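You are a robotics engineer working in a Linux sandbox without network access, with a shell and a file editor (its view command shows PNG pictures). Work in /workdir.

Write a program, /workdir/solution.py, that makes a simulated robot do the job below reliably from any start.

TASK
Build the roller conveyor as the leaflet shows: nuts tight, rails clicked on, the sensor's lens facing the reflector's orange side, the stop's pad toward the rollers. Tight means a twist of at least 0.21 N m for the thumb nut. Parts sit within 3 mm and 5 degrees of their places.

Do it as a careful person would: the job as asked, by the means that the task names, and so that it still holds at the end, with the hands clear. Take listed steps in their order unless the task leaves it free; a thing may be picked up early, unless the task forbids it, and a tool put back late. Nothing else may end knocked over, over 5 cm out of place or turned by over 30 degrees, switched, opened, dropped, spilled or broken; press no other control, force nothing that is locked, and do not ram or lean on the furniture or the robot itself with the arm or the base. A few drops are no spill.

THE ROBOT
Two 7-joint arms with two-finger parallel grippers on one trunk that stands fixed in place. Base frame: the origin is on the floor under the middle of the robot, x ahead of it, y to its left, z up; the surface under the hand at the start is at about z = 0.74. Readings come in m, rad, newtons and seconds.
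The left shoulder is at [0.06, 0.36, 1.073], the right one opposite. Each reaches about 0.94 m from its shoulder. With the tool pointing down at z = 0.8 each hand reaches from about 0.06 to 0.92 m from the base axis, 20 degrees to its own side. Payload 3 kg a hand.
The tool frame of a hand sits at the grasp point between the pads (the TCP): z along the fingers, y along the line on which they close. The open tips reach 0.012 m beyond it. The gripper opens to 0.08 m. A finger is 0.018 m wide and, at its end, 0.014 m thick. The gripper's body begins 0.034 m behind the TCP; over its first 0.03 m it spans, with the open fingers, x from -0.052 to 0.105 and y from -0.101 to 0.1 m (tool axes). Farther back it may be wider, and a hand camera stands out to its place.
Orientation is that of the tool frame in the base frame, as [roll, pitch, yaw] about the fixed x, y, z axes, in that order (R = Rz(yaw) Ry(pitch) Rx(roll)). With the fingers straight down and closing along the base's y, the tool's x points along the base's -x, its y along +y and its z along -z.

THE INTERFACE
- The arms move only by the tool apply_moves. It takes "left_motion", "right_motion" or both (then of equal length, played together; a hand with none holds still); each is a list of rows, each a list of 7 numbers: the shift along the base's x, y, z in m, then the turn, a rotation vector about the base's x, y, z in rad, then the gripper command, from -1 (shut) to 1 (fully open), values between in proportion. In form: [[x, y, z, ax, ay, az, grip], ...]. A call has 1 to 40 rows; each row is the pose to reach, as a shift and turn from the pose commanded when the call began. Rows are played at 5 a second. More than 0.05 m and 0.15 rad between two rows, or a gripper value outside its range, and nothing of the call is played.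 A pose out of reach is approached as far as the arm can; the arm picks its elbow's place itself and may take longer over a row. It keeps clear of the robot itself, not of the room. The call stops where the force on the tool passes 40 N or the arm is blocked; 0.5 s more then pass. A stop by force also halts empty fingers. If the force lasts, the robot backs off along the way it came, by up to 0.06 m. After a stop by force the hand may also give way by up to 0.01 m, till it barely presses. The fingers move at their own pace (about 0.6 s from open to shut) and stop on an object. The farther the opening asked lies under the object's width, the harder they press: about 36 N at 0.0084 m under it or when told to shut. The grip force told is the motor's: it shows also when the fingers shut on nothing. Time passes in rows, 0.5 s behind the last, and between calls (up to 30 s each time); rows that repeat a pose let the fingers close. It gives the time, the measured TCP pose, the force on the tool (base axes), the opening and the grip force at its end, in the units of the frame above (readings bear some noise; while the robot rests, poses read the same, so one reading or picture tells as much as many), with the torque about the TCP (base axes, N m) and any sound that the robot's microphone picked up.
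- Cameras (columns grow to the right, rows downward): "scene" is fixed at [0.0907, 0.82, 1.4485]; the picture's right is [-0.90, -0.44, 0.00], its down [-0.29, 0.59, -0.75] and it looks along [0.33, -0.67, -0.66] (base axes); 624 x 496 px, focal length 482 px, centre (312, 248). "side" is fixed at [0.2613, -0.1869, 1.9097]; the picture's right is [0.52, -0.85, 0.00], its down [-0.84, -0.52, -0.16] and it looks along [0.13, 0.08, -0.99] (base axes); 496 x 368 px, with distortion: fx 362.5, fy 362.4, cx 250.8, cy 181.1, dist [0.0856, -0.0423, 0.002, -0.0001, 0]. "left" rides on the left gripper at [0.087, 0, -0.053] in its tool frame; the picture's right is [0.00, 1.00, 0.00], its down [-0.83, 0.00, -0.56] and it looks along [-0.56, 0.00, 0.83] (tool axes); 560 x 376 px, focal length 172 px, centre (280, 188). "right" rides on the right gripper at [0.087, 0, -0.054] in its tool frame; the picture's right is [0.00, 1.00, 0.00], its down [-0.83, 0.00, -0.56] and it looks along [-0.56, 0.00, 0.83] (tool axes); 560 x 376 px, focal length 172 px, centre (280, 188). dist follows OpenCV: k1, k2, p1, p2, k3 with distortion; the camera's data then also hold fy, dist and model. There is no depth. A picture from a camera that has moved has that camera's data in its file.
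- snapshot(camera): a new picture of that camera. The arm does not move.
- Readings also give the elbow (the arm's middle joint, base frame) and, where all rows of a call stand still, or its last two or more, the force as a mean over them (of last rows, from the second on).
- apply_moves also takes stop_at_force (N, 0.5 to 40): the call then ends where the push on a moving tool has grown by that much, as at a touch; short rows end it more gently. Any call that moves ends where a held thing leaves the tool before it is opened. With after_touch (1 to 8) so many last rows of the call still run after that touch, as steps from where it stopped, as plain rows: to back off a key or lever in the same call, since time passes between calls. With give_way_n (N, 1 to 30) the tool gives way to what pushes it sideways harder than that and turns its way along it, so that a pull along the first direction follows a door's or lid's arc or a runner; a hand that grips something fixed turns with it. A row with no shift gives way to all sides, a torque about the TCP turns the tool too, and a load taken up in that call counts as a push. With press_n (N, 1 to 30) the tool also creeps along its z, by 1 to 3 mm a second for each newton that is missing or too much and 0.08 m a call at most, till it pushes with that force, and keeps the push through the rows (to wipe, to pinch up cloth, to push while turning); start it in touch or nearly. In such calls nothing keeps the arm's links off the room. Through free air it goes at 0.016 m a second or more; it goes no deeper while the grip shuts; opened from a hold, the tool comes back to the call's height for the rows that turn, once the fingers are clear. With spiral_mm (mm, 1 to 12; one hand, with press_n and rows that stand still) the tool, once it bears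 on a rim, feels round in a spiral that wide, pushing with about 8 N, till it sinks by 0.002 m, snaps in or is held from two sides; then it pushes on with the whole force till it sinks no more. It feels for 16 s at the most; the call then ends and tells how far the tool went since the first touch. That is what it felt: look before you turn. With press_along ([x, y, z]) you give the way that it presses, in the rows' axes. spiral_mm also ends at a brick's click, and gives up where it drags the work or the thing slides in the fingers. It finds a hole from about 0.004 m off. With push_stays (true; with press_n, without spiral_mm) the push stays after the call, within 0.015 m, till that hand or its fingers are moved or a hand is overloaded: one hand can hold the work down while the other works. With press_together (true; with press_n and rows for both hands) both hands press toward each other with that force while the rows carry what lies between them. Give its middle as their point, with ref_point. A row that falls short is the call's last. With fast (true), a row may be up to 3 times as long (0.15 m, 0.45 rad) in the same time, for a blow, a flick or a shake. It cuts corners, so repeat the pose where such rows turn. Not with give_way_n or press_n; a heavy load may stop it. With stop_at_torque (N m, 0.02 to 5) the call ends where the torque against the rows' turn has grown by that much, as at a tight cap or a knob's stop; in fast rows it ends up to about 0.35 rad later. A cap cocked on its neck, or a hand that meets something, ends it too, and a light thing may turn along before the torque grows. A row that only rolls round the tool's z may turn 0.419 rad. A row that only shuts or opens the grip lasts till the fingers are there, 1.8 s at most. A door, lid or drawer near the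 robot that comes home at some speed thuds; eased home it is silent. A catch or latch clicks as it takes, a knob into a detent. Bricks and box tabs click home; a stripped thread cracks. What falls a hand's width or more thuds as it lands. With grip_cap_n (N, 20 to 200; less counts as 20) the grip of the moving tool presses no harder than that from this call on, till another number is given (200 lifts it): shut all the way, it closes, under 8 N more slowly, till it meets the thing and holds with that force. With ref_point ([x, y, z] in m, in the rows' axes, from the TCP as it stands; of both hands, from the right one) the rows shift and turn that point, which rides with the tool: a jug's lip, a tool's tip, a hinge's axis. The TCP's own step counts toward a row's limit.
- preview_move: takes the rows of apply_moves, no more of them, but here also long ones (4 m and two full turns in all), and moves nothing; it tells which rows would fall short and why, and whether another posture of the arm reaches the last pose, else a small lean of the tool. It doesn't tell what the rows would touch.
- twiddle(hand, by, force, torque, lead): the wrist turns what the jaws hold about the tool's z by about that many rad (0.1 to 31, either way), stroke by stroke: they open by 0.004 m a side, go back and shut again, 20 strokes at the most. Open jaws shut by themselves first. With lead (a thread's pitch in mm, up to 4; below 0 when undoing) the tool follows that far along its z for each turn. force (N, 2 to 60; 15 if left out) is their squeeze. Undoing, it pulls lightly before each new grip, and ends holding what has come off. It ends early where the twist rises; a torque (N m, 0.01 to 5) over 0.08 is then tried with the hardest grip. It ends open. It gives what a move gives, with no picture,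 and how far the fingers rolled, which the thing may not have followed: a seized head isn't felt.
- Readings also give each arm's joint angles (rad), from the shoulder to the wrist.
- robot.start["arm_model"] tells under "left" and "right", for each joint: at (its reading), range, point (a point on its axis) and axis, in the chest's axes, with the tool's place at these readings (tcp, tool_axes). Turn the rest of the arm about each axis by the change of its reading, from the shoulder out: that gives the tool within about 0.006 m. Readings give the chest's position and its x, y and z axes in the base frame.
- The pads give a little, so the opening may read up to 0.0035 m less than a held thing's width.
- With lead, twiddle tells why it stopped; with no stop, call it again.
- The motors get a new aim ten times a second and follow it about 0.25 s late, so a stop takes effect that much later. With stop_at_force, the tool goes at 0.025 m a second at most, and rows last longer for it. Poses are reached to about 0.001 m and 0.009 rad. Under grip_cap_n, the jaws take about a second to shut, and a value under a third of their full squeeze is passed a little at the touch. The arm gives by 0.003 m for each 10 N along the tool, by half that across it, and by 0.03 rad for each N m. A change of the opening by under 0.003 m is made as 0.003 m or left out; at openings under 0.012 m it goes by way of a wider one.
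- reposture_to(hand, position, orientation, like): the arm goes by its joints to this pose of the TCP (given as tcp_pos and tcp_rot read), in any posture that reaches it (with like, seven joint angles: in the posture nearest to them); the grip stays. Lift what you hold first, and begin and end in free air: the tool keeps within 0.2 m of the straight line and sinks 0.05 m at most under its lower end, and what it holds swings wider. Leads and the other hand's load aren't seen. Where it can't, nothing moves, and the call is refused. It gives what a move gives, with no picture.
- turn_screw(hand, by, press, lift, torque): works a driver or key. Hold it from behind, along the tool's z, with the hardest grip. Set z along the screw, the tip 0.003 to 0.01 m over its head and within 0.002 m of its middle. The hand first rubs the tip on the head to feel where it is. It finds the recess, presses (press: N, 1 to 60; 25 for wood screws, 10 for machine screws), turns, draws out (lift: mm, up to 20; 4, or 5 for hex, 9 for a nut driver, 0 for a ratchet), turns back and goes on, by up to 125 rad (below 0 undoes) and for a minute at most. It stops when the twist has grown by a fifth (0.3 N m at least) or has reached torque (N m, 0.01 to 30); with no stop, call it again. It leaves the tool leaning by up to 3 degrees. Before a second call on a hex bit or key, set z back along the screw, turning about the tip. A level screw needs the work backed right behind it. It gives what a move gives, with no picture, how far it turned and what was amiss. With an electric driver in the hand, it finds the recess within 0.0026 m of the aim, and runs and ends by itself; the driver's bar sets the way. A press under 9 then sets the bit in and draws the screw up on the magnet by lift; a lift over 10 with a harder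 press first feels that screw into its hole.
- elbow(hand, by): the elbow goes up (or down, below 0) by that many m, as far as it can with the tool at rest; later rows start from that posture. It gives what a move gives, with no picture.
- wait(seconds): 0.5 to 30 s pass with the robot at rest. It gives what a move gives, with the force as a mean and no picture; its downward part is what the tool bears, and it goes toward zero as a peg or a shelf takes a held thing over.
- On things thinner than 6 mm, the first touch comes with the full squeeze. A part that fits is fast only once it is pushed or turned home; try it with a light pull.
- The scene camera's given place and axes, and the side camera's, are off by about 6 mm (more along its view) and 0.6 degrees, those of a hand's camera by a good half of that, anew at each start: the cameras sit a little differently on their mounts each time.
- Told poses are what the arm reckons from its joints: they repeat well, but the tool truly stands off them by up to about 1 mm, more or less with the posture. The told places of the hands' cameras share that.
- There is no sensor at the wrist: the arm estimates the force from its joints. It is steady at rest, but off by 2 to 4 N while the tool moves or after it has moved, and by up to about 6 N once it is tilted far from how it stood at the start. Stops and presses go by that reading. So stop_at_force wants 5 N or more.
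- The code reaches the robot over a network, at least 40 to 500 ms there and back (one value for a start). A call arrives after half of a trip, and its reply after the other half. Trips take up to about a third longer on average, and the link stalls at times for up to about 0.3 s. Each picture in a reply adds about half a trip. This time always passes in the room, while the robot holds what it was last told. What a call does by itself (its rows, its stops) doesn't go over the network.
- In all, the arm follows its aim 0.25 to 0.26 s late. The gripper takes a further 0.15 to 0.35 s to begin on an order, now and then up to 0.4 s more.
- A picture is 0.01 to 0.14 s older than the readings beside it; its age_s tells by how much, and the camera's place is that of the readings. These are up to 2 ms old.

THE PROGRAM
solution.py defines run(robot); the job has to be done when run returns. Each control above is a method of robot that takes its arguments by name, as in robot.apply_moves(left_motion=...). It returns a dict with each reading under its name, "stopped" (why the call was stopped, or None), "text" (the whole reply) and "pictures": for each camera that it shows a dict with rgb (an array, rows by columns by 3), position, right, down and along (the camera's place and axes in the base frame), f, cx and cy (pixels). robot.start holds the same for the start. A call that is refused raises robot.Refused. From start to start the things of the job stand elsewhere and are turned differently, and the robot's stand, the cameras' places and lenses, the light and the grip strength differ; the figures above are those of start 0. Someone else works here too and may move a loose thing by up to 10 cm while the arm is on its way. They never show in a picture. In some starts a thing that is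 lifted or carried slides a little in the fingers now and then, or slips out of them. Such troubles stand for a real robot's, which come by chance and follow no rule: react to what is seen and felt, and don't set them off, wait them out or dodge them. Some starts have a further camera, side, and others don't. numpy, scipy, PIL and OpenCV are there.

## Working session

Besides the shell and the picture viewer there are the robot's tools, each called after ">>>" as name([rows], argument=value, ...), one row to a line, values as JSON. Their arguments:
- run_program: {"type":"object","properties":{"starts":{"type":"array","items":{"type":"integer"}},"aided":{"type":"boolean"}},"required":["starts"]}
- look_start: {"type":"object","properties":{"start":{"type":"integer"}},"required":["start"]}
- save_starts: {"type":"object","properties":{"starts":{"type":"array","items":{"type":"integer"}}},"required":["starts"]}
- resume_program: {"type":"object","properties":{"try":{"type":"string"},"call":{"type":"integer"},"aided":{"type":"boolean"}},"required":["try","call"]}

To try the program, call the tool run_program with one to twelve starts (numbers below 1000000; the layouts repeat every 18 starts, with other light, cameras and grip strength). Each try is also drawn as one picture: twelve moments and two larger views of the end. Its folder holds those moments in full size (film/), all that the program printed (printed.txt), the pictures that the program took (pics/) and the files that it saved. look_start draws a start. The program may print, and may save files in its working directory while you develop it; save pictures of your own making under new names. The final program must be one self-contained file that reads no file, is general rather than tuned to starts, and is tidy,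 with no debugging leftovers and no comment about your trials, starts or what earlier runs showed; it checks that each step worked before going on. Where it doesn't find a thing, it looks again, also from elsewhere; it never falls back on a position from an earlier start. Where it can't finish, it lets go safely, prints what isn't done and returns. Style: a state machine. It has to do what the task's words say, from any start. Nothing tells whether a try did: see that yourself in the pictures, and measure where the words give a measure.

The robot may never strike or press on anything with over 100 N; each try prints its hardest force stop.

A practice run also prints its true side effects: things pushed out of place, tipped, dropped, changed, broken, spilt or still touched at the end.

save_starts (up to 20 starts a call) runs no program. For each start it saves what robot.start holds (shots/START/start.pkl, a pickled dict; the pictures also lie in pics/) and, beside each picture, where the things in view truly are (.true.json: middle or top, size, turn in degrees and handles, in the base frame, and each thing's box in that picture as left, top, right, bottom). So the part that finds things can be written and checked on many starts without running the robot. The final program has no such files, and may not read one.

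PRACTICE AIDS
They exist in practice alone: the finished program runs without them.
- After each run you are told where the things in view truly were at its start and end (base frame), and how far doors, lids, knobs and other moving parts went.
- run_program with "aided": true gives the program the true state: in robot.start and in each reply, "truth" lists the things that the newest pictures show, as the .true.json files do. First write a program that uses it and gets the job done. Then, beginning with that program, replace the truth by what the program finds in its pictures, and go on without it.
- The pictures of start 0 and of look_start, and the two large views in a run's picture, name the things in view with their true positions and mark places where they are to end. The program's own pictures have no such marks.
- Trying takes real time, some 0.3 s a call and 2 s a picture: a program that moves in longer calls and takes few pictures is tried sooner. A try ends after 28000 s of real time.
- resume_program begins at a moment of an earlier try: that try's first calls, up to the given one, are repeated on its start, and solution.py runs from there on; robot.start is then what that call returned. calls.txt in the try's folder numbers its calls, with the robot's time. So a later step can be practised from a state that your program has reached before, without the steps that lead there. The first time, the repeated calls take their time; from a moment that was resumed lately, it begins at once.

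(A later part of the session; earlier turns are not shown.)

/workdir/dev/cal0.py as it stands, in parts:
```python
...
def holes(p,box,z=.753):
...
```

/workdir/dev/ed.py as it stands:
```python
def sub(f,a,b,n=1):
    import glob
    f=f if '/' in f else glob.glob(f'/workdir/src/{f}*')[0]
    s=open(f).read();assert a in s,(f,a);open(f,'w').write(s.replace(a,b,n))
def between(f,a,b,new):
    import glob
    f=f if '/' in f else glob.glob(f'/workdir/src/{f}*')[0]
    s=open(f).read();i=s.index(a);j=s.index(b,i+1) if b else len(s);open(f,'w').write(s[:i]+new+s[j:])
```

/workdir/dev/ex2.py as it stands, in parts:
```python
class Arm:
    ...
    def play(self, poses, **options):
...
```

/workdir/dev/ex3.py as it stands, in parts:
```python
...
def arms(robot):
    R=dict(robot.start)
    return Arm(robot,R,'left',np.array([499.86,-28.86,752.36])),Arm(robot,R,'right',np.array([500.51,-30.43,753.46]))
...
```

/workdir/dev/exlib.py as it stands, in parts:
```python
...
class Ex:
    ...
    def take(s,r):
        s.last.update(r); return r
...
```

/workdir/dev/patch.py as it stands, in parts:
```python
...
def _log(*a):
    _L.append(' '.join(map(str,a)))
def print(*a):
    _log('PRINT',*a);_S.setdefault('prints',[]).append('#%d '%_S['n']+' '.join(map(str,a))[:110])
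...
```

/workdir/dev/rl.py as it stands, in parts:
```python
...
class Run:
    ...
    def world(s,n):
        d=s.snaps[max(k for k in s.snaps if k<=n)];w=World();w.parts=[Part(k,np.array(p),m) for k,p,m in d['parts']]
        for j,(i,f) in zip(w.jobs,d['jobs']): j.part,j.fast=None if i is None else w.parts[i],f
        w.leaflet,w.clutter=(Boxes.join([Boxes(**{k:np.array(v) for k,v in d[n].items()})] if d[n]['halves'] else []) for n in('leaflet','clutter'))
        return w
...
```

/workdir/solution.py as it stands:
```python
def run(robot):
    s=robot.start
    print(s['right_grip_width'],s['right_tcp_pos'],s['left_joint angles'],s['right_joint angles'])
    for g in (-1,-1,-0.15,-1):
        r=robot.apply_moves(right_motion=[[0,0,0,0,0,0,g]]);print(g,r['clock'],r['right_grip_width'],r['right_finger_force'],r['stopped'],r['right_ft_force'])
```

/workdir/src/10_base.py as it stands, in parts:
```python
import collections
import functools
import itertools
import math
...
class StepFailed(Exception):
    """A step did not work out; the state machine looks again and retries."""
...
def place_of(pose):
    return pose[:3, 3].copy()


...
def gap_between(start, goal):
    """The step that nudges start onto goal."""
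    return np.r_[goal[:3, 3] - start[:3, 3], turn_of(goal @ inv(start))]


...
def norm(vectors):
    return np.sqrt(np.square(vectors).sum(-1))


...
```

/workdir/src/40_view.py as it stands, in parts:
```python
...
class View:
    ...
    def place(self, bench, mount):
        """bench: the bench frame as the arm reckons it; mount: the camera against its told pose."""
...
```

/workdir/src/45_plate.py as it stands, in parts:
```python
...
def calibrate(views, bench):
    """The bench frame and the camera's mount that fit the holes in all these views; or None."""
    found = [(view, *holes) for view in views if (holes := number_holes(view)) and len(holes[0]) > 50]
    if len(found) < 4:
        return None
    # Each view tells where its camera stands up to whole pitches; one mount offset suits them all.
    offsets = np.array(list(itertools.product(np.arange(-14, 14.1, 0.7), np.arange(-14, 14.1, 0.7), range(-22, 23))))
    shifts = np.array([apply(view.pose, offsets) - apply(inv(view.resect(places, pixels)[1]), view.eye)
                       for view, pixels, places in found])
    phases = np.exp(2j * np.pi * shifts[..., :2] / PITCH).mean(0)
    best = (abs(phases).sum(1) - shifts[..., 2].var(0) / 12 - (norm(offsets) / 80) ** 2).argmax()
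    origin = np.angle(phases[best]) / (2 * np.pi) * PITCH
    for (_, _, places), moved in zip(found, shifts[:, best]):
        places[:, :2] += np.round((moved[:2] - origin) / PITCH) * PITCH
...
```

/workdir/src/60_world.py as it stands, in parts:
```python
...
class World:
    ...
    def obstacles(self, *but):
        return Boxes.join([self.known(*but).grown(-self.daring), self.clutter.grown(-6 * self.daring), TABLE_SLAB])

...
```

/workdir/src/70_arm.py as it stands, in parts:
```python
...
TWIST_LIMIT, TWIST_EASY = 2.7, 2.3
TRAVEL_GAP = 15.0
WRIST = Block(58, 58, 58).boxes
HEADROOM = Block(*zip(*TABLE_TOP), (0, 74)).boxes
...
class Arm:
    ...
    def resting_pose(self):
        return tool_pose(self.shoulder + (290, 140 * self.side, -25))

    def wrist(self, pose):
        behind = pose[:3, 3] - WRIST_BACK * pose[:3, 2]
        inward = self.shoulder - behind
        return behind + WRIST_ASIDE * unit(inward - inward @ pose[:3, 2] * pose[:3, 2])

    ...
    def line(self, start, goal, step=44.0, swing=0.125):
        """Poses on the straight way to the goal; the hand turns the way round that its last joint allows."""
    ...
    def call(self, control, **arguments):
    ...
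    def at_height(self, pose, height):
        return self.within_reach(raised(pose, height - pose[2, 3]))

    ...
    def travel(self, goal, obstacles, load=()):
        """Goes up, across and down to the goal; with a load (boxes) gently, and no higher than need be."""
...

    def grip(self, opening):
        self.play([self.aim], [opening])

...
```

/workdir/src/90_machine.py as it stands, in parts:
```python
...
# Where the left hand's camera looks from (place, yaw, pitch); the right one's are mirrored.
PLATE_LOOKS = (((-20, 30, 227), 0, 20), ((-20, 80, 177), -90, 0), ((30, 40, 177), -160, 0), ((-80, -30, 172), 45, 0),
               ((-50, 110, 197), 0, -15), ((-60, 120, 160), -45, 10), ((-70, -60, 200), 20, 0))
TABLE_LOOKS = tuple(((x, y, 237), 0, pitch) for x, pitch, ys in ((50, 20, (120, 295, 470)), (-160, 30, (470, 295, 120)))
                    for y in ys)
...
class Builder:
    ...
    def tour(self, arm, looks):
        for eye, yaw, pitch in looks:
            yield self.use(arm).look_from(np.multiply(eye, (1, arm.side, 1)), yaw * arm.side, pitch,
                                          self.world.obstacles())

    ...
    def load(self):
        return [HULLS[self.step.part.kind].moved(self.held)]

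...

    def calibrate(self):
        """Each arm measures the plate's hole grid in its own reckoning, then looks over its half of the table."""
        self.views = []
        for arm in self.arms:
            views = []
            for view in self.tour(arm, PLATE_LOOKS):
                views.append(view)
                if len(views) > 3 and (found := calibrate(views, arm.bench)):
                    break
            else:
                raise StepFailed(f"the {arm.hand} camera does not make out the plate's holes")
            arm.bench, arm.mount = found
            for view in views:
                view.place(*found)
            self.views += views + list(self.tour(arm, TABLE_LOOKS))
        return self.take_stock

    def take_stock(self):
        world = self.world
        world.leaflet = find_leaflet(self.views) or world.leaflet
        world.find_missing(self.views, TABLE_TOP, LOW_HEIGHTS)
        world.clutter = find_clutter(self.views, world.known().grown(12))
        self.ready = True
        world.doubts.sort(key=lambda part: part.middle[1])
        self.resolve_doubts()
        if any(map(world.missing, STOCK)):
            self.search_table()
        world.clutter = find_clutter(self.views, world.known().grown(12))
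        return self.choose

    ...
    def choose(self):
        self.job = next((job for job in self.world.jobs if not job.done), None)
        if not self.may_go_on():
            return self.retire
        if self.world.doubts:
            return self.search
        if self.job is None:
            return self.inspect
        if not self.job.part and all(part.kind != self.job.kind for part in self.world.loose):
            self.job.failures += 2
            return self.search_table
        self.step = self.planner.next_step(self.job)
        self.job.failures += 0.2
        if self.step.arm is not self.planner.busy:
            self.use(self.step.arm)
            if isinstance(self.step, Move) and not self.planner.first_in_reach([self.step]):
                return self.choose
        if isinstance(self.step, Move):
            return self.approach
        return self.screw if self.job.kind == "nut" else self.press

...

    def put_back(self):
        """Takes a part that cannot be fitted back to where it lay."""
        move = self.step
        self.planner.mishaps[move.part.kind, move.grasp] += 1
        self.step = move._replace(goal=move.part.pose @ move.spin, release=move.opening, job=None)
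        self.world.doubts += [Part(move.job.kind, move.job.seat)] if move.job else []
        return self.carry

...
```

```bash
cd /workdir && cat dev/t31.py dev/t37.py dev/patch.py dev/build.py dev/rl.py dev/lib.py dev/br.sh; ls runs | tail -30
```

```text
from lib import *
out=pickle.load(open('cal.pkl','rb'))
for s,h in ((0,'right'),(3,'left'),(8,'right')):
    B=shift(PLATES[s][0]+4,PLATES[s][1]-7,752.7)
    V=[mkview(f,s,B,np.eye(4)) for f in files(s,h)[1:5]]
    c=calibrate(V,B);print(s,h,c and (c[0][:3,3]-out[s,h][0][:3,3],c[1][:3,3]-out[s,h][1][:3,3]))
from rl import *
for r in runs('018','019','020','022'):
    print(r.name,*[(str(r.cal[h][0][:3,3]-r.o)+str(r.cal[h][1][:3,3].round(1))) for h in HANDS])
r=Run('022_21')
for n in r.v:
    if n<52 and r.v[n][2]=='right':
        v=View(loadpic(r.files[n]),r.v[n][3],80,shift(*r.o),np.eye(4));h=number_holes(v)
        if h: 
            e,p=v.resect(h[1],h[0]);print(n,v.eye,v.tool[:3,2],len(h[0]),'%.2f'%e,p[2,3].round(1),(tilt_of(p)/DEG).round(1))
        else: print(n,v.eye,v.tool[:3,2])


# ================= DEV ONLY =================
import pickle,time,re,traceback,builtins,base64,zlib
np.set_printoptions(precision=1,suppress=True,linewidth=200)
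_L=[];_S={'n':0,'pic':0,'truth':None,'b':None,'clock':0,'rec':[],'snaps':{}}
_NAMES={'side frame':'frame','thumb nut':'nut','guide rail':'rail','light sensor':'sensor','end stop':'stop'}
_CENTRE={'frame':(0,-27.5,26),'sensor':(2.5,0,42),'reflector':(0,0,42),'stop':(3,0,35)}
def _log(*a):
    _L.append(' '.join(map(str,a)))
def print(*a):
    _log('PRINT',*a);_S.setdefault('prints',[]).append('#%d '%_S['n']+' '.join(map(str,a))[:110])
def _terr(kind,pose):
    if not _S['truth']: return ''
    b=_S['b'];o=np.round(b.arms[0].bench[:3,3]/10)*10;o[2]=752.7
    c=apply(pose,_CENTRE.get(kind,(0,0,0)))
    T=[(c-(np.multiply(t['centre'],1000)-o),t) for t in _S['truth'] if _NAMES.get(t['name'],t['name'])==kind]
    if not T: return 'notruth'
    e,t=min(T,key=lambda p:norm(p[0]));return 'terr%s yaw%s tilt%s'%(e,t['yaw'],t['tilt'])
def _pt(p): return '%s y%.1f t%.1f'%(p[:3,3],yaw_of(p)/DEG,np.arccos(np.clip(p[2,2],-1,1))/DEG)
def _tt(p): return _pt(p@DOWN)
def _g(a,b): return gap_between(a,b)/(1,1,1,DEG,DEG,DEG)
def _wrap(cls,name):
    def deco(f):
        o=getattr(cls,name)
        def g(self,*a,**k): return f(o,self,*a,**k)
        g.__name__=name;setattr(cls,name,g)
    return deco
@_wrap(Arm,'call')
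def _(o,self,control,**k):
    r=o(self,control,**k);_S['n']+=1;_S['clock']=r.get('clock',_S['clock'])
    if r.get('pictures'): _S['pic']+=1;_S['truth']=r.get('truth');_S['truth']=_S['truth']['things'] if isinstance(_S['truth'],dict) else _S['truth']
    if control=='twiddle': _log('   twiddle',r.get('fingers rolled'),r.get('strokes'),r['stopped'],'T',r[self.hand+'_wrist_torque'])
    elif control=='preview_move':
        if 'fall short' in r['text']: _log('   preview',r['text'][:200])
    elif r.get('stopped') or r.get('heard'): _log('   #%d'%_S['n'],'STOP',str(r.get('stopped'))[:90],'heard',r.get('heard'),'F',r[self.hand+'_ft_force'],_tt(self.pose))
    return r
@_wrap(Arm,'look')
def _(o,self):
    v=o(self);v.n=_S['n'];_S['rec'].append(('view',v.n,self.hand,v.told_tool,v.opening,_S['truth']));return v
@_wrap(Arm,'feel')
def _(o,self,goal,*a,**k):
    r=o(self,goal,*a,**k);_log('   feel #%d left %.1f'%(_S['n'],r),'err',_g(goal,self.pose),'F',self.readings[self.hand+'_ft_force'],'w%.1f'%self.width);return r
@_wrap(Arm,'feel_round')
def _(o,self):
    p=self.pose;t=_S['clock'];r=o(self);_log('   spiral',_g(p,self.pose),'%.0fs'%(_S['clock']-t),self.readings['text'][:260].replace('\n',' '));return r
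@_wrap(World,'sighting')
def _(o,self,part,views,doubt):
    r=o(self,part,views,doubt);_log('   sight',part.kind,[v.n for v in views],'m%.2f'%r.merit,_pt(r.pose),'d',_g(part.pose,r.pose),_terr(r.kind,r.pose))
    _S['rec'].append(('sight',_S['state'],part.kind,part.pose,[v.n for v in views],doubt,r.pose,r.merit,[(p.kind,p.pose) for p in self.parts if p is not part]));return r
@_wrap(World,'find_missing')
def _(o,self,views,area,heights,*a):
    n=list(self.parts);t=time.process_time();o(self,views,area,heights,*a)
    _S['rec'].append(('find',[v.n for v in views],area,heights,[(p.kind,p.pose) for p in n]))
    for p in self.parts:
        if p not in n: _log('   found',p.kind,'m%.2f'%p.merit,_pt(p.pose),_terr(p.kind,p.pose))
    _log('   missing',{k:self.missing(k) for k in STOCK if self.missing(k)},'%.0fs'%(time.process_time()-t))
@_wrap(Planner,'next_step')
def _(o,self,job):
    t=time.process_time();st=o(self,job)
    if isinstance(st,Move):
        g=grasps_of(st.part.kind)[st.grasp]
        _log('== #%d t%d'%(_S['n'],_S['clock']),job.name,'|',st.part.kind,'fit' if st.job else 'ASIDE',st.arm.hand,_tt(st.part.pose@st.spin@g.tool),st.opening,'->',_tt(st.goal@g.tool),st.release,'cost %.1f'%st.cost,'%.0fs'%(time.process_time()-t))
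    else: _log('== #%d t%d'%(_S['n'],_S['clock']),job.name,'fasten',st.arm.hand,_tt(st.tool),'%.1f'%st.cost)
    return st
def _snapshot(b):
    w=b.world
    return dict(parts=[(p.kind,p.pose.tolist(),float(p.merit)) for p in w.parts],jobs=[(w.parts.index(j.part) if j.part else None,bool(j.fast)) for j in w.jobs],
      leaflet={k:v.tolist() for k,v in w.leaflet.__dict__.items()},clutter={k:v.tolist() for k,v in w.clutter.__dict__.items()},
      arms=[(a.bench.tolist(),a.mount.tolist(),a.told_aim.tolist(),float(a.opening)) for a in b.arms],busy=b.arms.index(b.planner.busy) if b.planner.busy else 0)
def _restore(b,d):
    w=b.world;w.parts=[Part(k,np.array(p),m) for k,p,m in d['parts']]
    for j,(i,f) in zip(w.jobs,d['jobs']): j.part,j.fast=None if i is None else w.parts[i],f
    w.leaflet,w.clutter=(Boxes.join([Boxes(**{k:np.array(v) for k,v in d[n].items()})] if d[n]['halves'] else []) for n in('leaflet','clutter'))
    for a,(be,m,t,op) in zip(b.arms,d['arms']): a.bench,a.mount,a.told_aim,a.opening=np.array(be),np.array(m),np.array(t),op
    b.planner.busy=b.arms[d['busy']];b.ready=True
def _state(name):
    @_wrap(Builder,name)
    def _(o,self):
        _S['b']=self;_S['state']=name
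        if name=='find_plate' and RESUME and not self.ready:
            d=min(RESUME,key=lambda d:abs(d['clock']-self.arms[0].readings['clock']));_restore(self,d);_S['n']=d['n'];return self.choose
        if name=='choose':
            _S['snaps'][_S['n']]=dict(_snapshot(self),n=_S['n'],clock=_S['clock']);_log('.. choose #%d'%_S['n'])
            if len(_S['snaps'])>STEPS or time.time()-_S['t0']>LIMIT: _log('DEV STOP');return None
        if name in('put_back','put_down','search_seat','search','search_table','recover','inspect','take_stock','retire'): _log(' >',name,'#%d'%_S['n'])
        h=self.held;r=o(self)
        if name=='grasp': _log('   grip w%.1f'%self.step.arm.width,'g',self.step.arm.readings[self.step.arm.hand+'_finger_force'])
        if name=='align':
            k=self.step.part.kind;a=self.step.arm
            _log('   align #%d'%_S['n'],'held d',_g(h,self.held),'drift',_g(self.step.goal,self.target@self.held),'prior',_terr(k,a.pose@h),'post',_terr(k,inv(self.target@self.held@inv(self.step.goal))@a.pose@self.held).split('yaw')[0])
            _S['rec'].append(('align',k,_S['n'],h,self.held,self.step.goal,self.target,bool(self.step.job),[(p.kind,p.pose) for p in self.world.parts]))
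        return r
for _n in 'find_plate calibrate take_stock search search_table choose approach grasp carry align set_down release check screw press inspect recover back_away retire put_back put_down search_seat'.split():
    if hasattr(Builder,_n): _state(_n)
_run=run
def run(robot):
    _S['t0']=time.time()
    try: _run(robot)
    except BaseException: _log(traceback.format_exc());builtins.print(traceback.format_exc()[-600:])
    builtins.print('calls',_S['n'],'pics',_S['pic'],'sim',_S['clock'],'real %.0f cpu %.0f'%(time.time()-_S['t0'],time.process_time()),len(_S.get('prints',[]))-1,'fails',*_S.get('prints',[])[-1:])
    open('log.txt','w').write('\n'.join(_L)+'\n')
    pickle.dump(dict(rec=_S['rec'],snaps=_S['snaps'],cal={a.hand:(a.bench,a.mount) for a in _S['b'].arms}),open('rec.pkl','wb'))
import sys,glob,pickle,argparse
p=argparse.ArgumentParser();p.add_argument('--final',action='store_true');p.add_argument('--steps',type=int,default=999);p.add_argument('--limit',type=int,default=5400);p.add_argument('--resume',nargs='*',default=[]);p.add_argument('--extra')
a=p.parse_args()
s=''.join(open(f).read() for f in sorted(glob.glob('/workdir/src/*.py')))
if not a.final:
    R=[pickle.load(open(f'/workdir/runs/{r.split(":")[0]}/rec.pkl','rb'))['snaps'][int(r.split(':')[1])] for r in a.resume]
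    s+=f'\nRESUME={R!r}\nSTEPS={a.steps}\nLIMIT={a.limit}\n'+open('/workdir/dev/patch.py').read()+(open(a.extra).read() if a.extra else '')
compile(s,'solution.py','exec');open('/workdir/solution.py','w').write(s);print(len(s.split('\n')),'lines')
from lib import *
class Run:
    def __init__(s,name):
        s.dir=glob.glob('/workdir/runs/'+name.replace('_','_start'))[0];s.name=name
        d=pickle.load(open(s.dir+'/rec.pkl','rb'));s.rec,s.cal,s.snaps=d['rec'],d['cal'],d['snaps']
        s.v={r[1]:r for r in s.rec if r[0]=='view'};s.start=int(name.split('_')[1]);s.o=np.array((*PLATES[s.start%18],752.7))
        s.files=dict(zip(s.v,sorted(glob.glob(s.dir+'/pics/*.png'),key=lambda f:int(os.path.basename(f).split('_')[0]))[-len(s.v):]))
    @functools.lru_cache(maxsize=40)
    def view(s,n):
        _,_,h,tool,op,truth=s.v[n]
        v=View(loadpic(s.files[n]),tool,op,*s.cal[h]);v.n=n;v.truth=truth;v.hand=h;return v
    def of(s,tag): return [r[1:] for r in s.rec if r[0]==tag]
    def truth(s,n,kind,near):
        T=[(np.multiply(t['centre'],1000)-s.o,t['yaw'],t['tilt']) for t in s.v[n][5] or [] if NAMES.get(t['name'],t['name'])==kind]
        return min(T,key=lambda t:norm(t[0]-near)) if T else None
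    def world(s,n):
        d=s.snaps[max(k for k in s.snaps if k<=n)];w=World();w.parts=[Part(k,np.array(p),m) for k,p,m in d['parts']]
        for j,(i,f) in zip(w.jobs,d['jobs']): j.part,j.fast=None if i is None else w.parts[i],f
        w.leaflet,w.clutter=(Boxes.join([Boxes(**{k:np.array(v) for k,v in d[n].items()})] if d[n]['halves'] else []) for n in('leaflet','clutter'))
        return w
def runs(*batches): return [Run(os.path.basename(os.path.dirname(f)).replace('_start','_')) for b in batches for f in sorted(glob.glob(f'/workdir/runs/{b}_start*/rec.pkl'))]
def known(parts): return Boxes.join([FIXTURES]+[Part(k,p).boxes for k,p in parts])
CENTRE={'frame':(0,-27.5,26),'sensor':(2.5,0,42),'reflector':(0,0,42),'stop':(3,0,35)}
def gd(a,b): return gap_between(a,b)/(1,1,1,DEG,DEG,DEG)
import os;os.environ["OPENBLAS_NUM_THREADS"]="1"
import glob,os,sys,json,pickle,time
from PIL import Image
for _f in sorted(glob.glob('/workdir/src/*.py')):
    exec(compile(open(_f).read(),_f,'exec'),globals())
from ds import *
from truths import truth
np.set_printoptions(precision=2,suppress=True,linewidth=200)
PLATES=[(500,-30),(600,-30),(600,20),(700,70),(650,-30),(650,70),(550,120),(500,120),(600,170),(600,120),(550,170),(700,-30),(600,70),(500,20),(650,-30),(650,120),(550,120),(500,70)]
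def loadpic(path):
    p=json.load(open(path.replace('.png','.json')));p['rgb']=np.array(Image.open(path).convert('RGB'));return p
def nominal(s,h):
    d=pickle.load(open(f'/workdir/shots/{s}/start.pkl','rb'))
    T=shift(*np.multiply(d[h+'_tcp_pos'],1000));T[:3,:3]=Rotation.from_euler('xyz',d[h+'_tcp_rot']).as_matrix()
    return inv(T)@told_camera(d['pictures'][h])
def mkview(f,s,bench=None,mount=None,opening=80):
    h='left' if 'left' in f else 'right';p=loadpic(f)
    if bench is None: bench,mount=pickle.load(open('/workdir/dev/cal.pkl','rb'))[s,h]
    v=View(p,told_camera(p)@inv(nominal(s,h)),opening,bench,mount);v.file=f;v.hand=h
    return v
def save(rows,out='a.png',scale=1):
    rows=[[np.uint8(np.clip(i if i.ndim==3 else np.dstack([i]*3),0,255)) for i in r] for r in rows]
    W=max(sum(i.shape[1]+4 for i in r) for r in rows);H=sum(max(i.shape[0] for i in r)+4 for r in rows)
    M=np.zeros((H,W,3),np.uint8);y=0
    for r in rows:
        x=0
        for i in r: M[y:y+i.shape[0],x:x+i.shape[1]]=i;x+=i.shape[1]+4
        y+=max(i.shape[0] for i in r)+4
    if scale!=1: M=cv2.resize(M,None,fx=scale,fy=scale,interpolation=cv2.INTER_AREA if scale<1 else cv2.INTER_CUBIC)
    Image.fromarray(M).save('/workdir/v/'+out)
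def chunks(l,n): return [l[i:i+n] for i in range(0,len(l),n)]
def runview(run,n,s=0,opening=80):
    return mkview(glob.glob(f'/workdir/runs/{run}_start{s}/pics/{n:03d}_*.png')[0],s,opening=opening)
def overlay(v,items,zoom=3,crop=None,margin=15,size=None):
    pts=[Outline(so,po,v,NONE).pixels for so,po in items]
    if crop is None:
        a=pts[0] if len(pts[0]) else np.array([[0,0],[560,376]]);crop=(*np.maximum(a.min(0)-margin,0).astype(int),*np.minimum(a.max(0)+margin,(560,376)).astype(int))
    l,t,r,b=crop
    if size: zoom=size/max(r-l,b-t)
    im=cv2.resize(v.rgb[t:b,l:r],None,fx=zoom,fy=zoom,interpolation=cv2.INTER_CUBIC)
    for k,a in enumerate(pts):
        for u in ((a-(l,t)+.5)*zoom-.5): cv2.circle(im,tuple(int(round(x)) for x in u),1,[(0,255,0),(255,0,255),(0,255,255),(255,255,0)][k%4],-1)
    return im
def plane(v,o,a,b,ar,br,res=.3,tick=10,gain=1):
    o,a,b=map(np.array,(o,a,b))
    A,B=np.meshgrid(np.arange(*ar,res),np.arange(*br,res))
    im=cv2.remap(v.rgb,v.project(o+A[...,None]*a+B[...,None]*b).astype(np.float32),None,cv2.INTER_CUBIC)
    im=np.uint8(255*(im/255.)**(1/gain))
    xs=range(int(np.ceil(ar[0]/tick))*tick,int(ar[1]),tick);ys=range(int(np.ceil(br[0]/tick))*tick,int(br[1]),tick)
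    for x in xs:
        u=int((x-ar[0])/res);cv2.putText(im,str(x),(u-10,9),0,.28,(0,255,255))
        for y in ys: cv2.circle(im,(u,int((y-br[0])/res)),1,(0,255,0),-1)
    for y in ys: cv2.putText(im,str(y),(0,int((y-br[0])/res)+3),0,.28,(0,255,255))
    return im
NAMES={'side frame':'frame','thumb nut':'nut','guide rail':'rail','light sensor':'sensor','end stop':'stop'}
def true_parts(s,things=None):
    out=[]
    for t in things or truth(s):
        k=NAMES.get(t['name'],t['name']);c=np.multiply(t['centre'],1000)-(*PLATES[s%18],752.7)
        if k in SOLIDS: out.append((k,c,t['yaw'],t['tilt']))
    return out
def allviews(s,skip=1): return [mkview(f,s) for h in HANDS for f in files(s,h)[skip:]]
NONE=Boxes.join([])
def survey(s): return [mkview(f,s) for h in HANDS for k,f in enumerate(files(s,h)) if k not in(0,5,6)]
AREA=TABLE_TOP
# brief log: br.sh run_start [from-pattern]
sed -n "/${2:-.}/,\$p" /workdir/runs/${1%_*}_start${1#*_}/log.txt | grep -E "^==|PRINT|found|missing \{'|STOP|spiral|search_table|preview|Error" | grep -v "force on the tool changed" | sed -E 's/ +/ /g; s/\[ /[/g; s/ F \[[^]]*\]//; s/; the commanded.*heard/ heard/; s/; the commanded.*//; s/([0-9]{2})\.[0-9]?/\1/g; s/^== (#[0-9]+) t[0-9]+ [^|]*\|/\1/' | cut -c1-135
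017_start0
017_start1
017_start10
017_start12
017_start3
017_start5
017_start7
017_start9
018_start0
018_start1
018_start3
018_start7
019_start0
019_start2
019_start4
019_start6
020_start18
020_start20
020_start22
020_start23
021_start18
022_start19
022_start21
022_start24
022_start25
022_start26
022_start27
022_start28
022_start29
023_start21
```

```bash
cd /workdir/dev && python3 t37.py 2>&1 | tail -50; sed -n 1,200p ../src/60_world.py
```

```text
018_0 [0.12 1.35 0.  ][-1.9  3.3  4.5] [ 0.51 -0.43  0.88][ 0.6  1.3 11.4]
018_1 [-1.53  0.04 -0.95][ 2.3 -2.5  1.2] [ 0.61 -0.12  0.67][ 1.   0.9 -4.5]
018_3 [ 0.46 -0.65 -0.78][-5.3  3.3  0.8] [ 0.06 -0.22  2.13][-1.1  0.9 -6.2]
018_7 [ 1.49 -1.11  1.62][-1.1  2.9  1.1] [-0.9   0.    0.89][ 0.9  0.5 -0.9]
019_0 [-0.25  1.03  0.19][-1.6  3.6  4.3] [ 0.45 -0.73  0.45][ 0.9  0.8 11.6]
019_2 [-1.01  0.43 -0.09][-6.7  0.5  0.9] [0.69 0.66 0.37][ 0.9  0.5 -0. ]
019_4 [ 0.15  0.07 -0.77][ 2.5  2.5 -2.1] [-0.55  0.89  0.06][ 0.9 -1.9  6. ]
019_6 [ 0.16 -0.5  -0.98][-1.7  0.4 -1.1] [-0.92  0.27  1.11][ 1.7 -1.  -1.6]
020_18 [-0.27 -0.46 -0.47][ 1.1 -0.5  0.3] [ 0.49  0.99 -0.32][-3.  -0.3 -6.4]
020_20 [-0.34  0.16 -0.26][ 1.3 -1.1  3.9] [0.69 0.32 0.1 ][ 4.9 -0.9 -1.4]
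020_22 [-0.74  0.47 -3.36][ 0.2 -1.1  1. ] [0.21 0.49 1.99][-4.2  3.4  0.1]
020_23 [-0.24 -1.17 -0.48][ 1.4 -1.9 -1.4] [-0.4   1.12  1.49][ 0.   1.5 -2.9]
022_19 [ 0.49 -0.1   0.87][-0.7  0.9  4. ] [-1.05  0.37  0.52][ 1.6 -1.8 -4.4]
022_21 [ 0.6   0.34 -0.25][-6.6 -3.6  0.5] [-0.75  0.86 44.77][ -0.4  26.7 -31.7]
022_24 [ 0.36 -0.78 -0.57][-2.6  4.4 -4.4] [-0.05 -0.16  0.22][-0.8  3.9  5.6]
022_25 [-0.17 -0.24  0.47][ 4.5 -0.3 -2.7] [1.12 1.37 1.14][-2.8  1.   0.8]
022_26 [0.4  0.72 0.66][-0.1  1.6 -2.3] [-0.86 -1.49  1.43][ 1.8  3.9 -1.9]
022_27 [ 0.06  0.21 -0.58][-0.7  1.4 -2.4] [-0.72  0.75  0.71][-1.7 -3.2 -6.6]
022_28 [ 0.31 -0.46  0.36][ 3.5 -3.  -5. ] [-0.15  0.48  0.36][-2.1  3.7 -1.6]
2 [-249.2 -245.5  362.1] [-0.  0. -1.]
27 [-64.8 -51.5 227.2] [-0.  0. -1.] 415 0.12 3.6 0.4
29 [-31.9 -79.5 177.7] [ 0.  0. -1.] 350 0.14 3.3 0.7
31 [ 18.5 -40.2 177.8] [-0.  0. -1.] 365 0.10 3.7 0.4
34 [-92.1  29.3 173.2] [ 0.    0.01 -1.  ] 406 0.11 3.5 0.0
36 [  -1.5 -142.3  282.5] [ 0.14  0.   -0.99] 141 0.12 2.7 0.0
38 [  18.8 -299.7  281.9] [-0.07 -0.   -1.  ]
40 [  19.  -466.9  282.5] [-0.07 -0.   -1.  ]
42 [-159.3 -469.6  281.9] [-0.5  -0.   -0.87]
44 [-160.1 -294.7  281.4] [-0.5  -0.   -0.87]
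46 [-161.2 -119.5  282.2] [-0.5  -0.   -0.87] 113 0.17 5.1 0.5
48 [-178.3 -267.5  220.3] [-0.08  0.   -1.  ] 78 0.10 3.5 0.4
50 [-243.9 -193.   220.2] [-0.08  0.   -1.  ] 75 0.15 3.9 0.3


# ---------------------------------------------------------------- what is known of the bench

STOCK = {"frame": 2, "rail": 2, "rubber roller": 2, "sensor": 1, "stop": 1, "nut": 2, "steel roller": 6, "reflector": 1}
LEEWAY = {"frame": (5, 5, 2.5, 2, 1, 3), "rail": (6, 3, 4, 1, 1.5, 1.5), "nut": (4, 4, 4, 18, 18, 0.01)} | {
    kind: (9, 4, 1, 0.01, 2, 6) for kind in ROLLERS} | {kind: (5, 5, 5, 12, 12, 16) for kind in POSTS}
STANDING_LEEWAY = {"nut": (4, 4, 4, 2, 2, 0.01)} | {kind: (5, 5, 5, 0.5, 0.5, 20) for kind in POSTS}
GRASP_LEEWAY, SLIDE_LEEWAY = (0.8, 0.5, 0.6, 0.3, 0.8, 0.3), (4, 0.3, 5, 0.1, 6, 0.1)
LOW_HEIGHTS, ALL_HEIGHTS = (-1, 9), (-1, 9, 33, 56)
PLAUSIBLE, CONVINCING, CLEAR = 0.19, 0.27, 0.35


class Part:
    def __init__(self, kind, pose, merit=1.0):
        self.kind, self.pose, self.merit = kind, pose, merit

    @property
    def convincing(self):
        return self.merit > CONVINCING

    @property
    def middle(self):
        return apply(self.pose, SOLIDS[self.kind][0].boxes.middles[0])

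    @property
    def boxes(self):
        return HULLS[self.kind].moved(self.pose)

    def doubles(self, other):
        """Whether the two are likely one and the same thing, taken to be at different heights."""
        beside = other.body.moved(shift(z=self.middle[2] - other.middle[2]))
        return (self.kind == other.kind and self.body.clearance(beside) < -min(5, 1.5 * beside.halves.min())
                and (self.kind == "nut" or abs(self.pose[:3, 0] @ other.pose[:3, 0]) > 0.9))

    @property
    def tumbled(self):
        return self.kind not in ROLLERS and tilt_of(self.pose) > 25 * DEG

    @property
    def body(self):
        """The main solid, without what may be stuck into other things."""
        return SOLIDS[self.kind][0].boxes.moved(self.pose)


def nearest_views(views, place, count):
    showing = [view for view in views if view.shows(place[None])[0]]
    return sorted(showing, key=lambda view: norm((view.eye - place) * (1.5, 1.5, 1)))[:count]


def merit_of(kind, pose, views, others):
    """How convincingly the views show such a part in this pose."""
    solids = SOLIDS[kind]
    merit = edge_support(solids, pose, views, others) * np.sqrt(colour_support(solids, pose, views, others))
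    if kind == "steel roller":
        return merit * streak_support(pose, views, others)
    # The plate's holes and edges lend some support to any frame that is supposed to lie over it.
    return merit - 0.15 * (kind == "frame")


def match(kind, pose, views, others, doubt):
    """The merit and pose of the best match near a guess; doubt scales how far off the guess may be."""
    standing = kind in STANDING_LEEWAY and abs(pose[2, 2]) > 0.985
    leeway = np.multiply((STANDING_LEEWAY if standing else LEEWAY)[kind], doubt)
    reaches = {"frame": (2, 1)}.get(kind, np.geomspace(7 * doubt, 1.2, 3))
    if kind in LYING:
        pose, leeway, reaches = hunt(SOLIDS[kind], pose, views, others, leeway), leeway / 2, (1,)
    pose = fit(SOLIDS[kind], pose, views, others, leeway, reaches)
    return merit_of(kind, pose, views, others), pose


def examine(kind, pose, views, others, doubt):
    """Like match, in the nearest views; in full doubt it also tries whether the part has tumbled."""
    def worth(merit, pose):
        return merit * (1.12 if pose[2, 2] > 0.997 else 1)

    views = nearest_views(views, Part(kind, pose).middle, 5)
    merit, pose = match(kind, pose, views, others, doubt)
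    if doubt < 1 or kind not in TUMBLES or merit < PLAUSIBLE / 2:
        return merit, pose
    level = pose if kind == "rail" else shift(*place_of(pose))
    found = [(merit, pose)] + [match(kind, level @ tumble, views, others, 1.0) for tumble in TUMBLES[kind]]
    found += [match(kind, pose, views, others, 0.6) for pose in strongest(found, 4)]
    merit, pose = max(found, key=lambda pair: worth(*pair))
    if kind == "rail":
        pose = max(pose, pose @ turn(np.pi * EX), key=lambda way: worth(edge_support(RAIL_MARKS, way, views, others), way))
    return merit, pose


def examine_held(kind, held, view):
    """How a part sits in the tool frame: about as it was taken, unless a slide explains the picture much better."""
    solids, pose, pivot = SOLIDS[kind], view.tool @ held, inv(held)
    stayed, slid = (fit(solids, guess, [view], NOTHING, GRASP_LEEWAY, (1.5, 1, 0.7), pivot)
                    for guess in (pose, hunt(solids, pose, [view], NOTHING, SLIDE_LEEWAY, pivot)))
    matt = [solid for solid in solids if solid.colour != "metal"] or solids
    better = edge_support(matt, slid, [view], NOTHING) > 1.4 * edge_support(matt, stayed, [view], NOTHING)
    return inv(view.tool) @ (slid if better else stayed)


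def settled(kind, pose, ground):
    """The ways in which a lying part comes to rest near this pose: on its body alone, or on its pins too."""
    found, level = [], flat(*place_of(pose), heading_of(pose))
    half, radius, slopes = SOLIDS[kind][0].boxes.spans[:, 0].max(), -HULLS[kind].lowest(), np.linspace(-0.4, 0.4, 161)
    for length in {half, HULLS[kind].corners()[..., 0].max()}:
        along = np.linspace(1 - length, length - 1, int(length))
        tops = ground.tops(apply(level, along[:, None] * EX + 10 * EZ)) + np.where(abs(along) < half, radius, 2.5)
        heights = (tops - slopes[:, None] * along).max(1)
        best = (heights + abs(slopes)).argmin()
        lying = shift(z=heights[best] - pose[2, 3]) @ level @ turn(-np.arctan(slopes[best]) * EY)
        found += [lying] * all(abs(lying - other).max() > 0.05 for other in found)
    return found


def rests(kind, pose, others, slack):
    """Whether a part in this pose neither hovers nor sinks into anything."""
    part = Part(kind, pose)
    return min(part.body.clearance(others), part.boxes.lowest() - TABLE, -part.boxes.clearance(others)) > -slack


class World:
    """The parts that have been seen, the jobs that they serve, and what else stands about."""

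    def __init__(self):
        self.parts, self.doubts, self.mirages, self.jobs = [], [], [], leaflet_jobs()
        self.daring = 0.0
        # Until the leaflet has been found, all the room behind the plate is left to it.
        self.leaflet, self.clutter = leaflet_at(150, 0, 0, 330), NOTHING

    @property
    def loose(self):
        return [part for part in self.parts if all(job.part is not part for job in self.jobs)]

    def known(self, *but):
        return Boxes.join([FIXTURES, self.leaflet] + [part.boxes for part in self.parts if part not in but])

    def obstacles(self, *but):
        return Boxes.join([self.known(*but).grown(-self.daring), self.clutter.grown(-6 * self.daring), TABLE_SLAB])

    def add(self, part):
        self.parts.append(part)
        for job in self.jobs:
            if job.part is None and job.takes(part):
                job.part = part

    def forget(self, part):
        self.parts = [other for other in self.parts if other is not part]
        for job in self.jobs:
            if job.part is part:
                job.part = None

    def missing(self, kind):
        return STOCK[kind] - min(STOCK[kind], sum(part.kind == kind for part in self.parts))

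    def sighting(self, part, views, doubt):
        """The part as these views show it near its last known pose."""
        others = self.known(part)
        merit, pose = examine(part.kind, part.pose, views, others, doubt)
        # A frame looks much the same when it is shifted by some holes.
        rivals = [examine(part.kind, guess, views, others, doubt)
                  for guess in (frame_guesses(views, others) if part.kind == "frame" else ())
                  if Part(part.kind, guess).doubles(part)]
        merit, pose = max([(merit, pose)] + [rival for rival in rivals if rival[0] > 1.1 * merit], key=lambda pair: pair[0])
        return Part(part.kind, pose, merit)

    def candidates(self, kind, views, area, heights):
        others = self.known()
        ground = Boxes.join([others, TABLE_SLAB])
        poses, found = guesses(kind, views, area, others, heights), []
        for doubts in ((1.0, 0.4) if kind in ROLLERS else (1.0,), (1.0,), (0.4,)):
            if kind in LYING:
                poses = [lying for pose in poses
                         for lying in (settled(kind, pose, ground) if tilt_of(pose) < 30 * DEG else [pose])]
            found += [examine(kind, pose, views, others, doubt)
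                      for pose in poses if rests(kind, pose, ground, 16) for doubt in doubts]
            poses = strongest([pair for pair in found if rests(kind, pair[1], ground, 6)], 3 + 4 * self.missing(kind))
        return sorted((pair for pair in found if rests(kind, pair[1], ground, 3)), key=lambda pair: -pair[0])

    def is_new(self, part):
        """Whether a find is neither at odds with a known part nor one that has proved false from nearer."""
        false = any(part.doubles(old) and part.merit < old.merit + 0.1
                    and (part.merit < CLEAR or norm(part.middle - old.middle) < 4) for old in self.mirages)
        return part.body.clearance(self.known()) > -3 and not any(map(part.doubles, self.parts)) and not false

    def find_missing(self, views, area, heights, strays=()):
        """Adds the parts that are missing, and any clear find of the stray kinds; weak finds stay in doubt."""
        for kind in [kind for kind in STOCK if self.missing(kind) or kind in strays]:
            for merit, pose in self.candidates(kind, views, area, heights):
                part = Part(kind, pose, merit)
                wanted = merit > PLAUSIBLE if self.missing(kind) else kind in strays and merit > CLEAR
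                if wanted and self.is_new(part):
                    self.add(part)
                    self.doubts += [part] * (not part.convincing)

    def review(self, sought, views):
        """Takes in what close views show of a sought part; parts round it that they do not bear out come into doubt."""
        reach = 130 + np.ptp(sought.boxes.corners(), axis=(0, 1)).max() / 2
        area = np.clip([sought.middle[:2] - reach, sought.middle[:2] + reach], *TABLE_TOP)
        self.forget(sought)
        faint = [part for part in self.loose if sum(view.watches(part.middle, self.known(part)) for view in views) > 1
                 and self.sighting(part, views, 0.3).merit < PLAUSIBLE]
```

```bash
cd /workdir && cat dev/ed.py; ls runs/022_start24 | head; sed -n '415,432p' runs/022_start24/calls.txt | cut -c1-250; sh dev/br.sh 022_24 | head -60; python3 - <<'E'
import pickle
d=pickle.load(open('/workdir/shots/0/start.pkl','rb'))
print(d['arm_model']['left'])
E
```

```text
def sub(f,a,b,n=1):
    import glob
    f=f if '/' in f else glob.glob(f'/workdir/src/{f}*')[0]
    s=open(f).read();assert a in s,(f,a);open(f,'w').write(s.replace(a,b,n))
def between(f,a,b,new):
    import glob
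    f=f if '/' in f else glob.glob(f'/workdir/src/{f}*')[0]
    s=open(f).read();i=s.index(a);j=s.index(b,i+1) if b else len(s);open(f,'w').write(s[:i]+new+s[j:])
calls.txt
film
film.png
log.txt
pics
printed.txt
rec.pkl
solution.py
415 1105.5 s snapshot
416 1107.1 s apply_moves
417 1110.1 s apply_moves
418 1112.1 s apply_moves
419 1113.9 s apply_moves
420 1114.4 s snapshot
421 1116.7 s apply_moves
422 1118.1 s apply_moves
423 1122.7 s apply_moves
424 1124.5 s apply_moves
425 1129.3 s apply_moves
426 1129.9 s preview_move
427 1135.5 s apply_moves
428 1138.0 s apply_moves
429 1139.2 s apply_moves
430 1140.3 s apply_moves
431 1140.9 s preview_move
432 1141.4 s preview_move
 found frame m0.44 [-69 254 -12] y179 t1.0 terr[1.3 0.3 0.3] yaw180 tilt0
 found frame m0.42 [-75 434 -13 ] y12 t0.9 terr[1.6 -0.3 0. ] yaw13 tilt0
 found rail m0.55 [43 -518 -4.1] y5.6 t4.3 terr[117 -115 -0.4] yaw0.0 tilt0
 found rail m0.50 [-71 -402 -2.7] y0.6 t0.2 terr[2.1 0.1 1. ] yaw0.0 tilt0
 found rubber roller m0.43 [-65 -162 9.9] y92 t0.0 terr[-0.1 0.5 -0.4] yaw3.0 tilt4
 found rubber roller m0.40 [-7.1 -306 2.7] y24 t0.4 terr[1.9 -0.8 -0.6] yaw-66 tilt4
 found sensor m0.37 [-211 -346 -14] y-109 t0.4 terr[2.3 -0.7 -1.7] yaw160 tilt0
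 found stop m0.42 [-143 -289 -5.7] y-153 t0.4 terr[1.5 -1.7 1. ] yaw27 tilt0
 found nut m0.57 [-233 -91 -5.6] y0.2 t3.1 terr[-0.5 -0.5 -1.9] yaw-3.0 tilt0
 found nut m0.50 [-131 -103 -4. ] y-0.0 t0.1 terr[-0.4 -0.5 -0.3] yaw24 tilt0
 found steel roller m0.48 [14 85 9.7] y78 t0.6 terr[-0.2 -0.1 -0.6] yaw169 tilt4
 found steel roller m0.43 [-14 -31 10 ] y152 t0.1 terr[-0.1 -0.3 -0.3] yaw62 tilt4
 found steel roller m0.38 [-190 91 -2.4] y89 t0.1 terr[0.7 -0.3 0.3] yaw0.0 tilt94
 found steel roller m0.34 [-140 -193 -3.3] y141 t0.7 terr[0.2 -2. -0.6] yaw-130 tilt4
 found steel roller m0.33 [175 -167 -2.3] y135 t2.2 terr[1.5 0. 0.4] yaw44 tilt49
 found steel roller m0.24 [101 -288 6.7] y89 t0.3 terr[1.5 -0.3 -0.6] yaw0.0 tilt0
 found reflector m0.32 [55 -209 -12] y58 t1.0 terr[0.8 -0.3 0. ] yaw149 tilt0
#53 rubber roller ASIDE right [-65 -162 16] y92 t0.0 34 -> [-45 -460 4.3] y0.0 t0.0 32 cost 0.5 2s
#67 steel roller ASIDE left [14 85 16] y-101 t0.6 34 -> [135 305 4.3] y-90 t0.0 32 cost 1.0 4s
 #77 STOP stopped in row 9 (left hand): the held thing left the tool heard None [67 182 72] y-96 t0.5
PRINT carry: the left arm was stopped: stopped in row 9 (left hand): the held thing left the tool
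 found steel roller m0.49 [-1.3 132 9.9] y122 t0.2 terr[0.7 -0.9 -0.4] yaw-147 tilt81
#85 steel roller ASIDE left [-14 -31 15 ] y-27 t0.1 34 -> [135 305 2.3] y90 t0.0 32 cost 0.5 3s
#100 steel roller ASIDE left [-1.3 132 19] y-57 t0.2 34 -> [15 531 7.1] y-0.0 t10 24 cost 1.5 5s
#115 frame fit left [-69 253 19] y-0.6 t1.0 18 -> [45 -0. 32] y-90 t0.0 16 cost 0.1 1s
#130 frame fit left [-75 434 19 ] y12 t0.9 18 -> [-45 -0. 32] y-90 t0.0 16 cost 0.1 1s
#145 nut fit left [-131 -103 4. ] y-0.0 t0.1 41 -> [88 0. 26] y0.0 t0.0 39 cost 0.1 2s
== #159 t366 far nut fasten left [88 0. 25] y0.0 t0.0 0.0
#175 nut fit left [-233 -91 2.4] y15 t3.1 41 -> [-88 0. 26] y0.0 t0.0 39 cost 0.5 2s
== #189 t517 near nut fasten left [-88 0. 25] y0.0 t0.0 0.0
 #203 STOP stopped in row 5 (left hand): the force on the tool passed its limit at 40 N (the readings heard None [-90 1.5 24] y-0.0 t0.
#209 rubber roller fit right [-44 -459 3.5] y-0.0 t1.1 34 -> [-0. -17 56] y0.0 t0.0 32 cost 1.0 3s
#226 rubber roller fit right [17 -295 7.9] y24 t0.4 29 -> [27 -87 54] y0.0 t0.0 32 cost 2.2 2s
#240 steel roller fit left [16 529 2.4] y-0.0 t0.1 34 -> [-0. 122 54] y-0.0 t0.0 32 cost 0.7 5s
 #250 STOP stopped in row 5 (left hand): the held thing left the tool heard None [15 496 22] y0.3 t0.2
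PRINT carry: the left arm was stopped: stopped in row 5 (left hand): the held thing left the tool
 found steel roller m0.36 [14 561 -1. ] y0.1 t0.5 terr[2.7 -0.6 1.7] yaw-90 tilt30
#258 steel roller fit left [14 561 4. ] y0.1 t0.5 34 -> [-0. 122 54] y0.0 t0.0 32 cost 0.0 4s
 #266 STOP stopped in row 12 (left hand): the held thing left the tool heard None [8.7 363 40] y0.5 t0.5
PRINT carry: the left arm was stopped: stopped in row 12 (left hand): the held thing left the tool
 found steel roller m0.30 [11 414 -3.1] y-1.3 t1.4 terr[1.6 0.6 -0.4] yaw-90 tilt29
#274 steel roller fit left [-190 91 2.6] y-90 t0.1 34 -> [-0. 122 54] y-0.0 t0.0 32 cost 0.2 4s
#289 steel roller fit left [11 414 3.9] y-1.3 t1.4 34 -> [-0. 86 56] y-0.0 t10 32 cost 0.6 5s
#304 steel roller fit left [136 303 2.3] y89 t0.1 34 -> [-0. 51 54] y-0.0 t10 24 cost 0.6 4s
 #312 STOP stopped in row 10 (left hand): the held thing left the tool heard None [77 195 81] y51 t4.3
PRINT carry: the left arm was stopped: stopped in row 10 (left hand): the held thing left the tool
 found steel roller m0.40 [33 331 -2.6] y34 t0.2 terr[1.1 -0.9 0.1] yaw-55 tilt103
#326 steel roller fit left [34 330 2.7] y34 t0.1 34 -> [-0. 51 54] y-0.0 t10 24 cost 0.3 4s
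#341 steel roller fit left [-151 -184 3.5] y-38 t0.7 34 -> [-14 17 56] y-0.0 t0.0 24 cost 1.4 5s
#355 steel roller fit right [101 -286 16] y89 t0.1 34 -> [0. -52 59] y180 t0.0 24 cost 1.8 5s
#372 steel roller fit right [174 -168 7.5] y135 t10 34 -> [0. -122 59] y180 t0.0 28 cost 1.8 1s
#387 rail fit right [-71 -402 2.8] y-179 t0.2 26 -> [45 -0. 60] y90 t0.0 24 cost 0.2 0s
== #401 t1073 far rail fasten right [45 0. 76] y90 t0.0 0.0
#406 rail fit right [42 -517 3.9] y5.6 t4.3 26 -> [-45 -0. 62] y90 t0.0 24 cost 1.1 0s
== #420 t1113 near rail fasten right [-45 0. 76] y90 t0.0 0.1
#424 reflector fit left [55 -207 56] y148 t1.0 27 -> [59 172 69 ] y-90 t0.0 25 cost 1.4 0s
PRINT approach: the left arm falls short
 preview left hand would fall short: row 1, 2, 3, 4 (row 1: joint 1 at its end (1 is at the shoulder); short by 0.058 m and 0.105 rad; 
 preview left hand would fall short: row 1, 2, 3, 4, 5 (row 1: joint 1 at its end (1 is at the shoulder); short by 0.03 m and 0.681 rad
 preview left hand would fall short: row 1, 2, 3, 4 (row 1: joint 1 at its end (1 is at the shoulder); short by 0.058 m and 0.105 rad; 
{'at': [0.31887, 0.0932, 0.09844, 1.98671, -0.0103, 1.06308, 0.42185], 'range': [[-2.86234, 2.86234], [-1.72788, 1.72788], [-2.86234, 2.86234], [0.10472, 3.03687], [-2.86234, 2.86234], [-0.57596, 3.12414], [-3.64774, 2.07694]], 'point': [[0.06, 0.36, 0.0], [0.06, 0.36, 0.0], [0.0879, 0.3508, 0.3146], [0.163, 0.3174, 0.307], [0.506, 0.1644, 0.192], [0.506, 0.1644, 0.192], [0.5861, 0.1284, 0.0849]], 'axis': [[0.0, 0.0, -1.0], [0.3135, 0.9496, 0.0], [-0.0884, 0.0292, -0.9957], [0.405, 0.9143, -0.0091], [-0.7967, 0.3578, 0.487], [0.4096, 0.9123, -0.0002], [0.0009, -0.0002, 1.0]], 'slides': [False, False, False, False, False, False, False], 'tcp': [0.586, 0.1284, -0.0151],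 'tool_axes': [[-1.0, 0.0002, 0.0009], [0.0002, 1.0, 0.0002], [-0.0009, 0.0002, -1.0]]}
```

```bash
cd /workdir/dev && cat > /tmp/e.py <<'E'
from ed import *
between('90','PLATE_LOOKS =','TABLE_LOOKS =','''PLATE_LOOKS = (((-20, 30, 227), 0, 20), ((-20, 50, 207), -90, 30), ((30, 40, 177), -160, 0),
               ((-20, 150, 157), -90, -20), ((-80, -30, 172), 45, 0), ((-130, 40, 157), 0, -20))
''')
between('90','    def calibrate(self):','    def take_stock','''    def calibrate(self):
        """Each arm looks over its half of the table and measures the plate's hole grid in its own reckoning."""
        self.views = []
        for arm in self.arms:
            views = list(self.tour(arm, PLATE_LOOKS + TABLE_LOOKS))
            found = calibrate(views, arm.bench)
            if found is None:
                raise StepFailed(f"the {arm.hand} camera does not make out the plate's holes")
            arm.bench, arm.mount = found
            for view in views:
                view.place(*found)
            self.views += views
        if norm(gap_between(*(arm.bench for arm in self.arms))[:3]) > 8:
            raise StepFailed("the arms do not agree on where the plate is")
        return self.take_stock

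''')
sub('45','''len(holes[0]) > 50]
    if len(found) < 4:
        return None
''','''len(holes[0]) > 100]
    # Only views that lean differently tell the plate's height from the camera's.
    if len(found) < 4 or np.ptp([view.tool[2, 0] for view, _, _ in found]) < 0.3:
        return None
''')
sub('10','import collections\n','import collections\nimport contextlib\n')
sub('70','TRAVEL_GAP = 15.0\n','WOUND_UP = 1.9\nTRAVEL_GAP = 15.0\n')
sub('70','''    def wrist(self, pose):''','''    @property
    def wound_up(self):
        """Whether the first and the third joint have turned far against each other."""
        return abs(np.take(self.readings[self.hand + "_joint angles"], (0, 2))).max() > WOUND_UP

    def wrist(self, pose):''')
sub('70','''    def grip(self, opening):''','''    def unwind(self, obstacles):
        """Goes toward its rest as far as it can, and from there by its joints into its first posture."""
        with contextlib.suppress(StepFailed):
            self.play(self.line(self.aim, self.at_height(self.aim, self.resting_pose[2, 3])))
            self.travel(self.resting_pose, obstacles)
        rest = self.bench @ self.resting_pose
        self.call("reposture_to", hand=self.hand, position=(place_of(rest) / 1000).tolist(),
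                  orientation=Rotation.from_matrix(rest[:3, :3]).as_euler("xyz").tolist(),
                  like=list(self.readings["arm_model"][self.hand]["at"]))
        self.told_aim = rest

    def grip(self, opening):''')
sub('90','''        if self.world.doubts:
            return self.search
''','''        if any(arm.wound_up for arm in self.arms):
            return self.unwind
        if self.world.doubts:
            return self.search
''')
sub('90','''    def put_back(self):''','''    def unwind(self):
        arm = max(self.arms, key=lambda arm: (arm.wound_up, arm is self.planner.busy))
        self.use(arm).unwind(self.world.obstacles())
        if arm.wound_up:
            raise StepFailed(f"the {arm.hand} arm does not unwind")
        return self.choose

    def put_back(self):''')
sub('/workdir/dev/patch.py',"    if control=='twiddle':","    if self.hand+'_joint angles' in r: _S['rec'].append(('joints',_S['n'],self.hand,r[self.hand+'_joint angles'],self.told_pose,r[self.hand+'_elbow']))\n    if control=='reposture_to': _log('   REPOSTURE',r['text'][:600])\n    if control=='twiddle':")
sub('/workdir/dev/patch.py',"put_down search_seat'","put_down unwind'")
sub('/workdir/dev/patch.py',"'put_down','search_seat'","'put_down','unwind'")
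sub('/workdir/dev/patch.py',"_log('.. choose #%d'%_S['n'])","_log('.. choose #%d'%_S['n'],*[np.array(self.arms[0].readings[h+'_joint angles']) for h in HANDS])")
E
PYTHONPATH=. python3 /tmp/e.py && python3 build.py --resume 022_start24:424
```

```text
2399 lines
```

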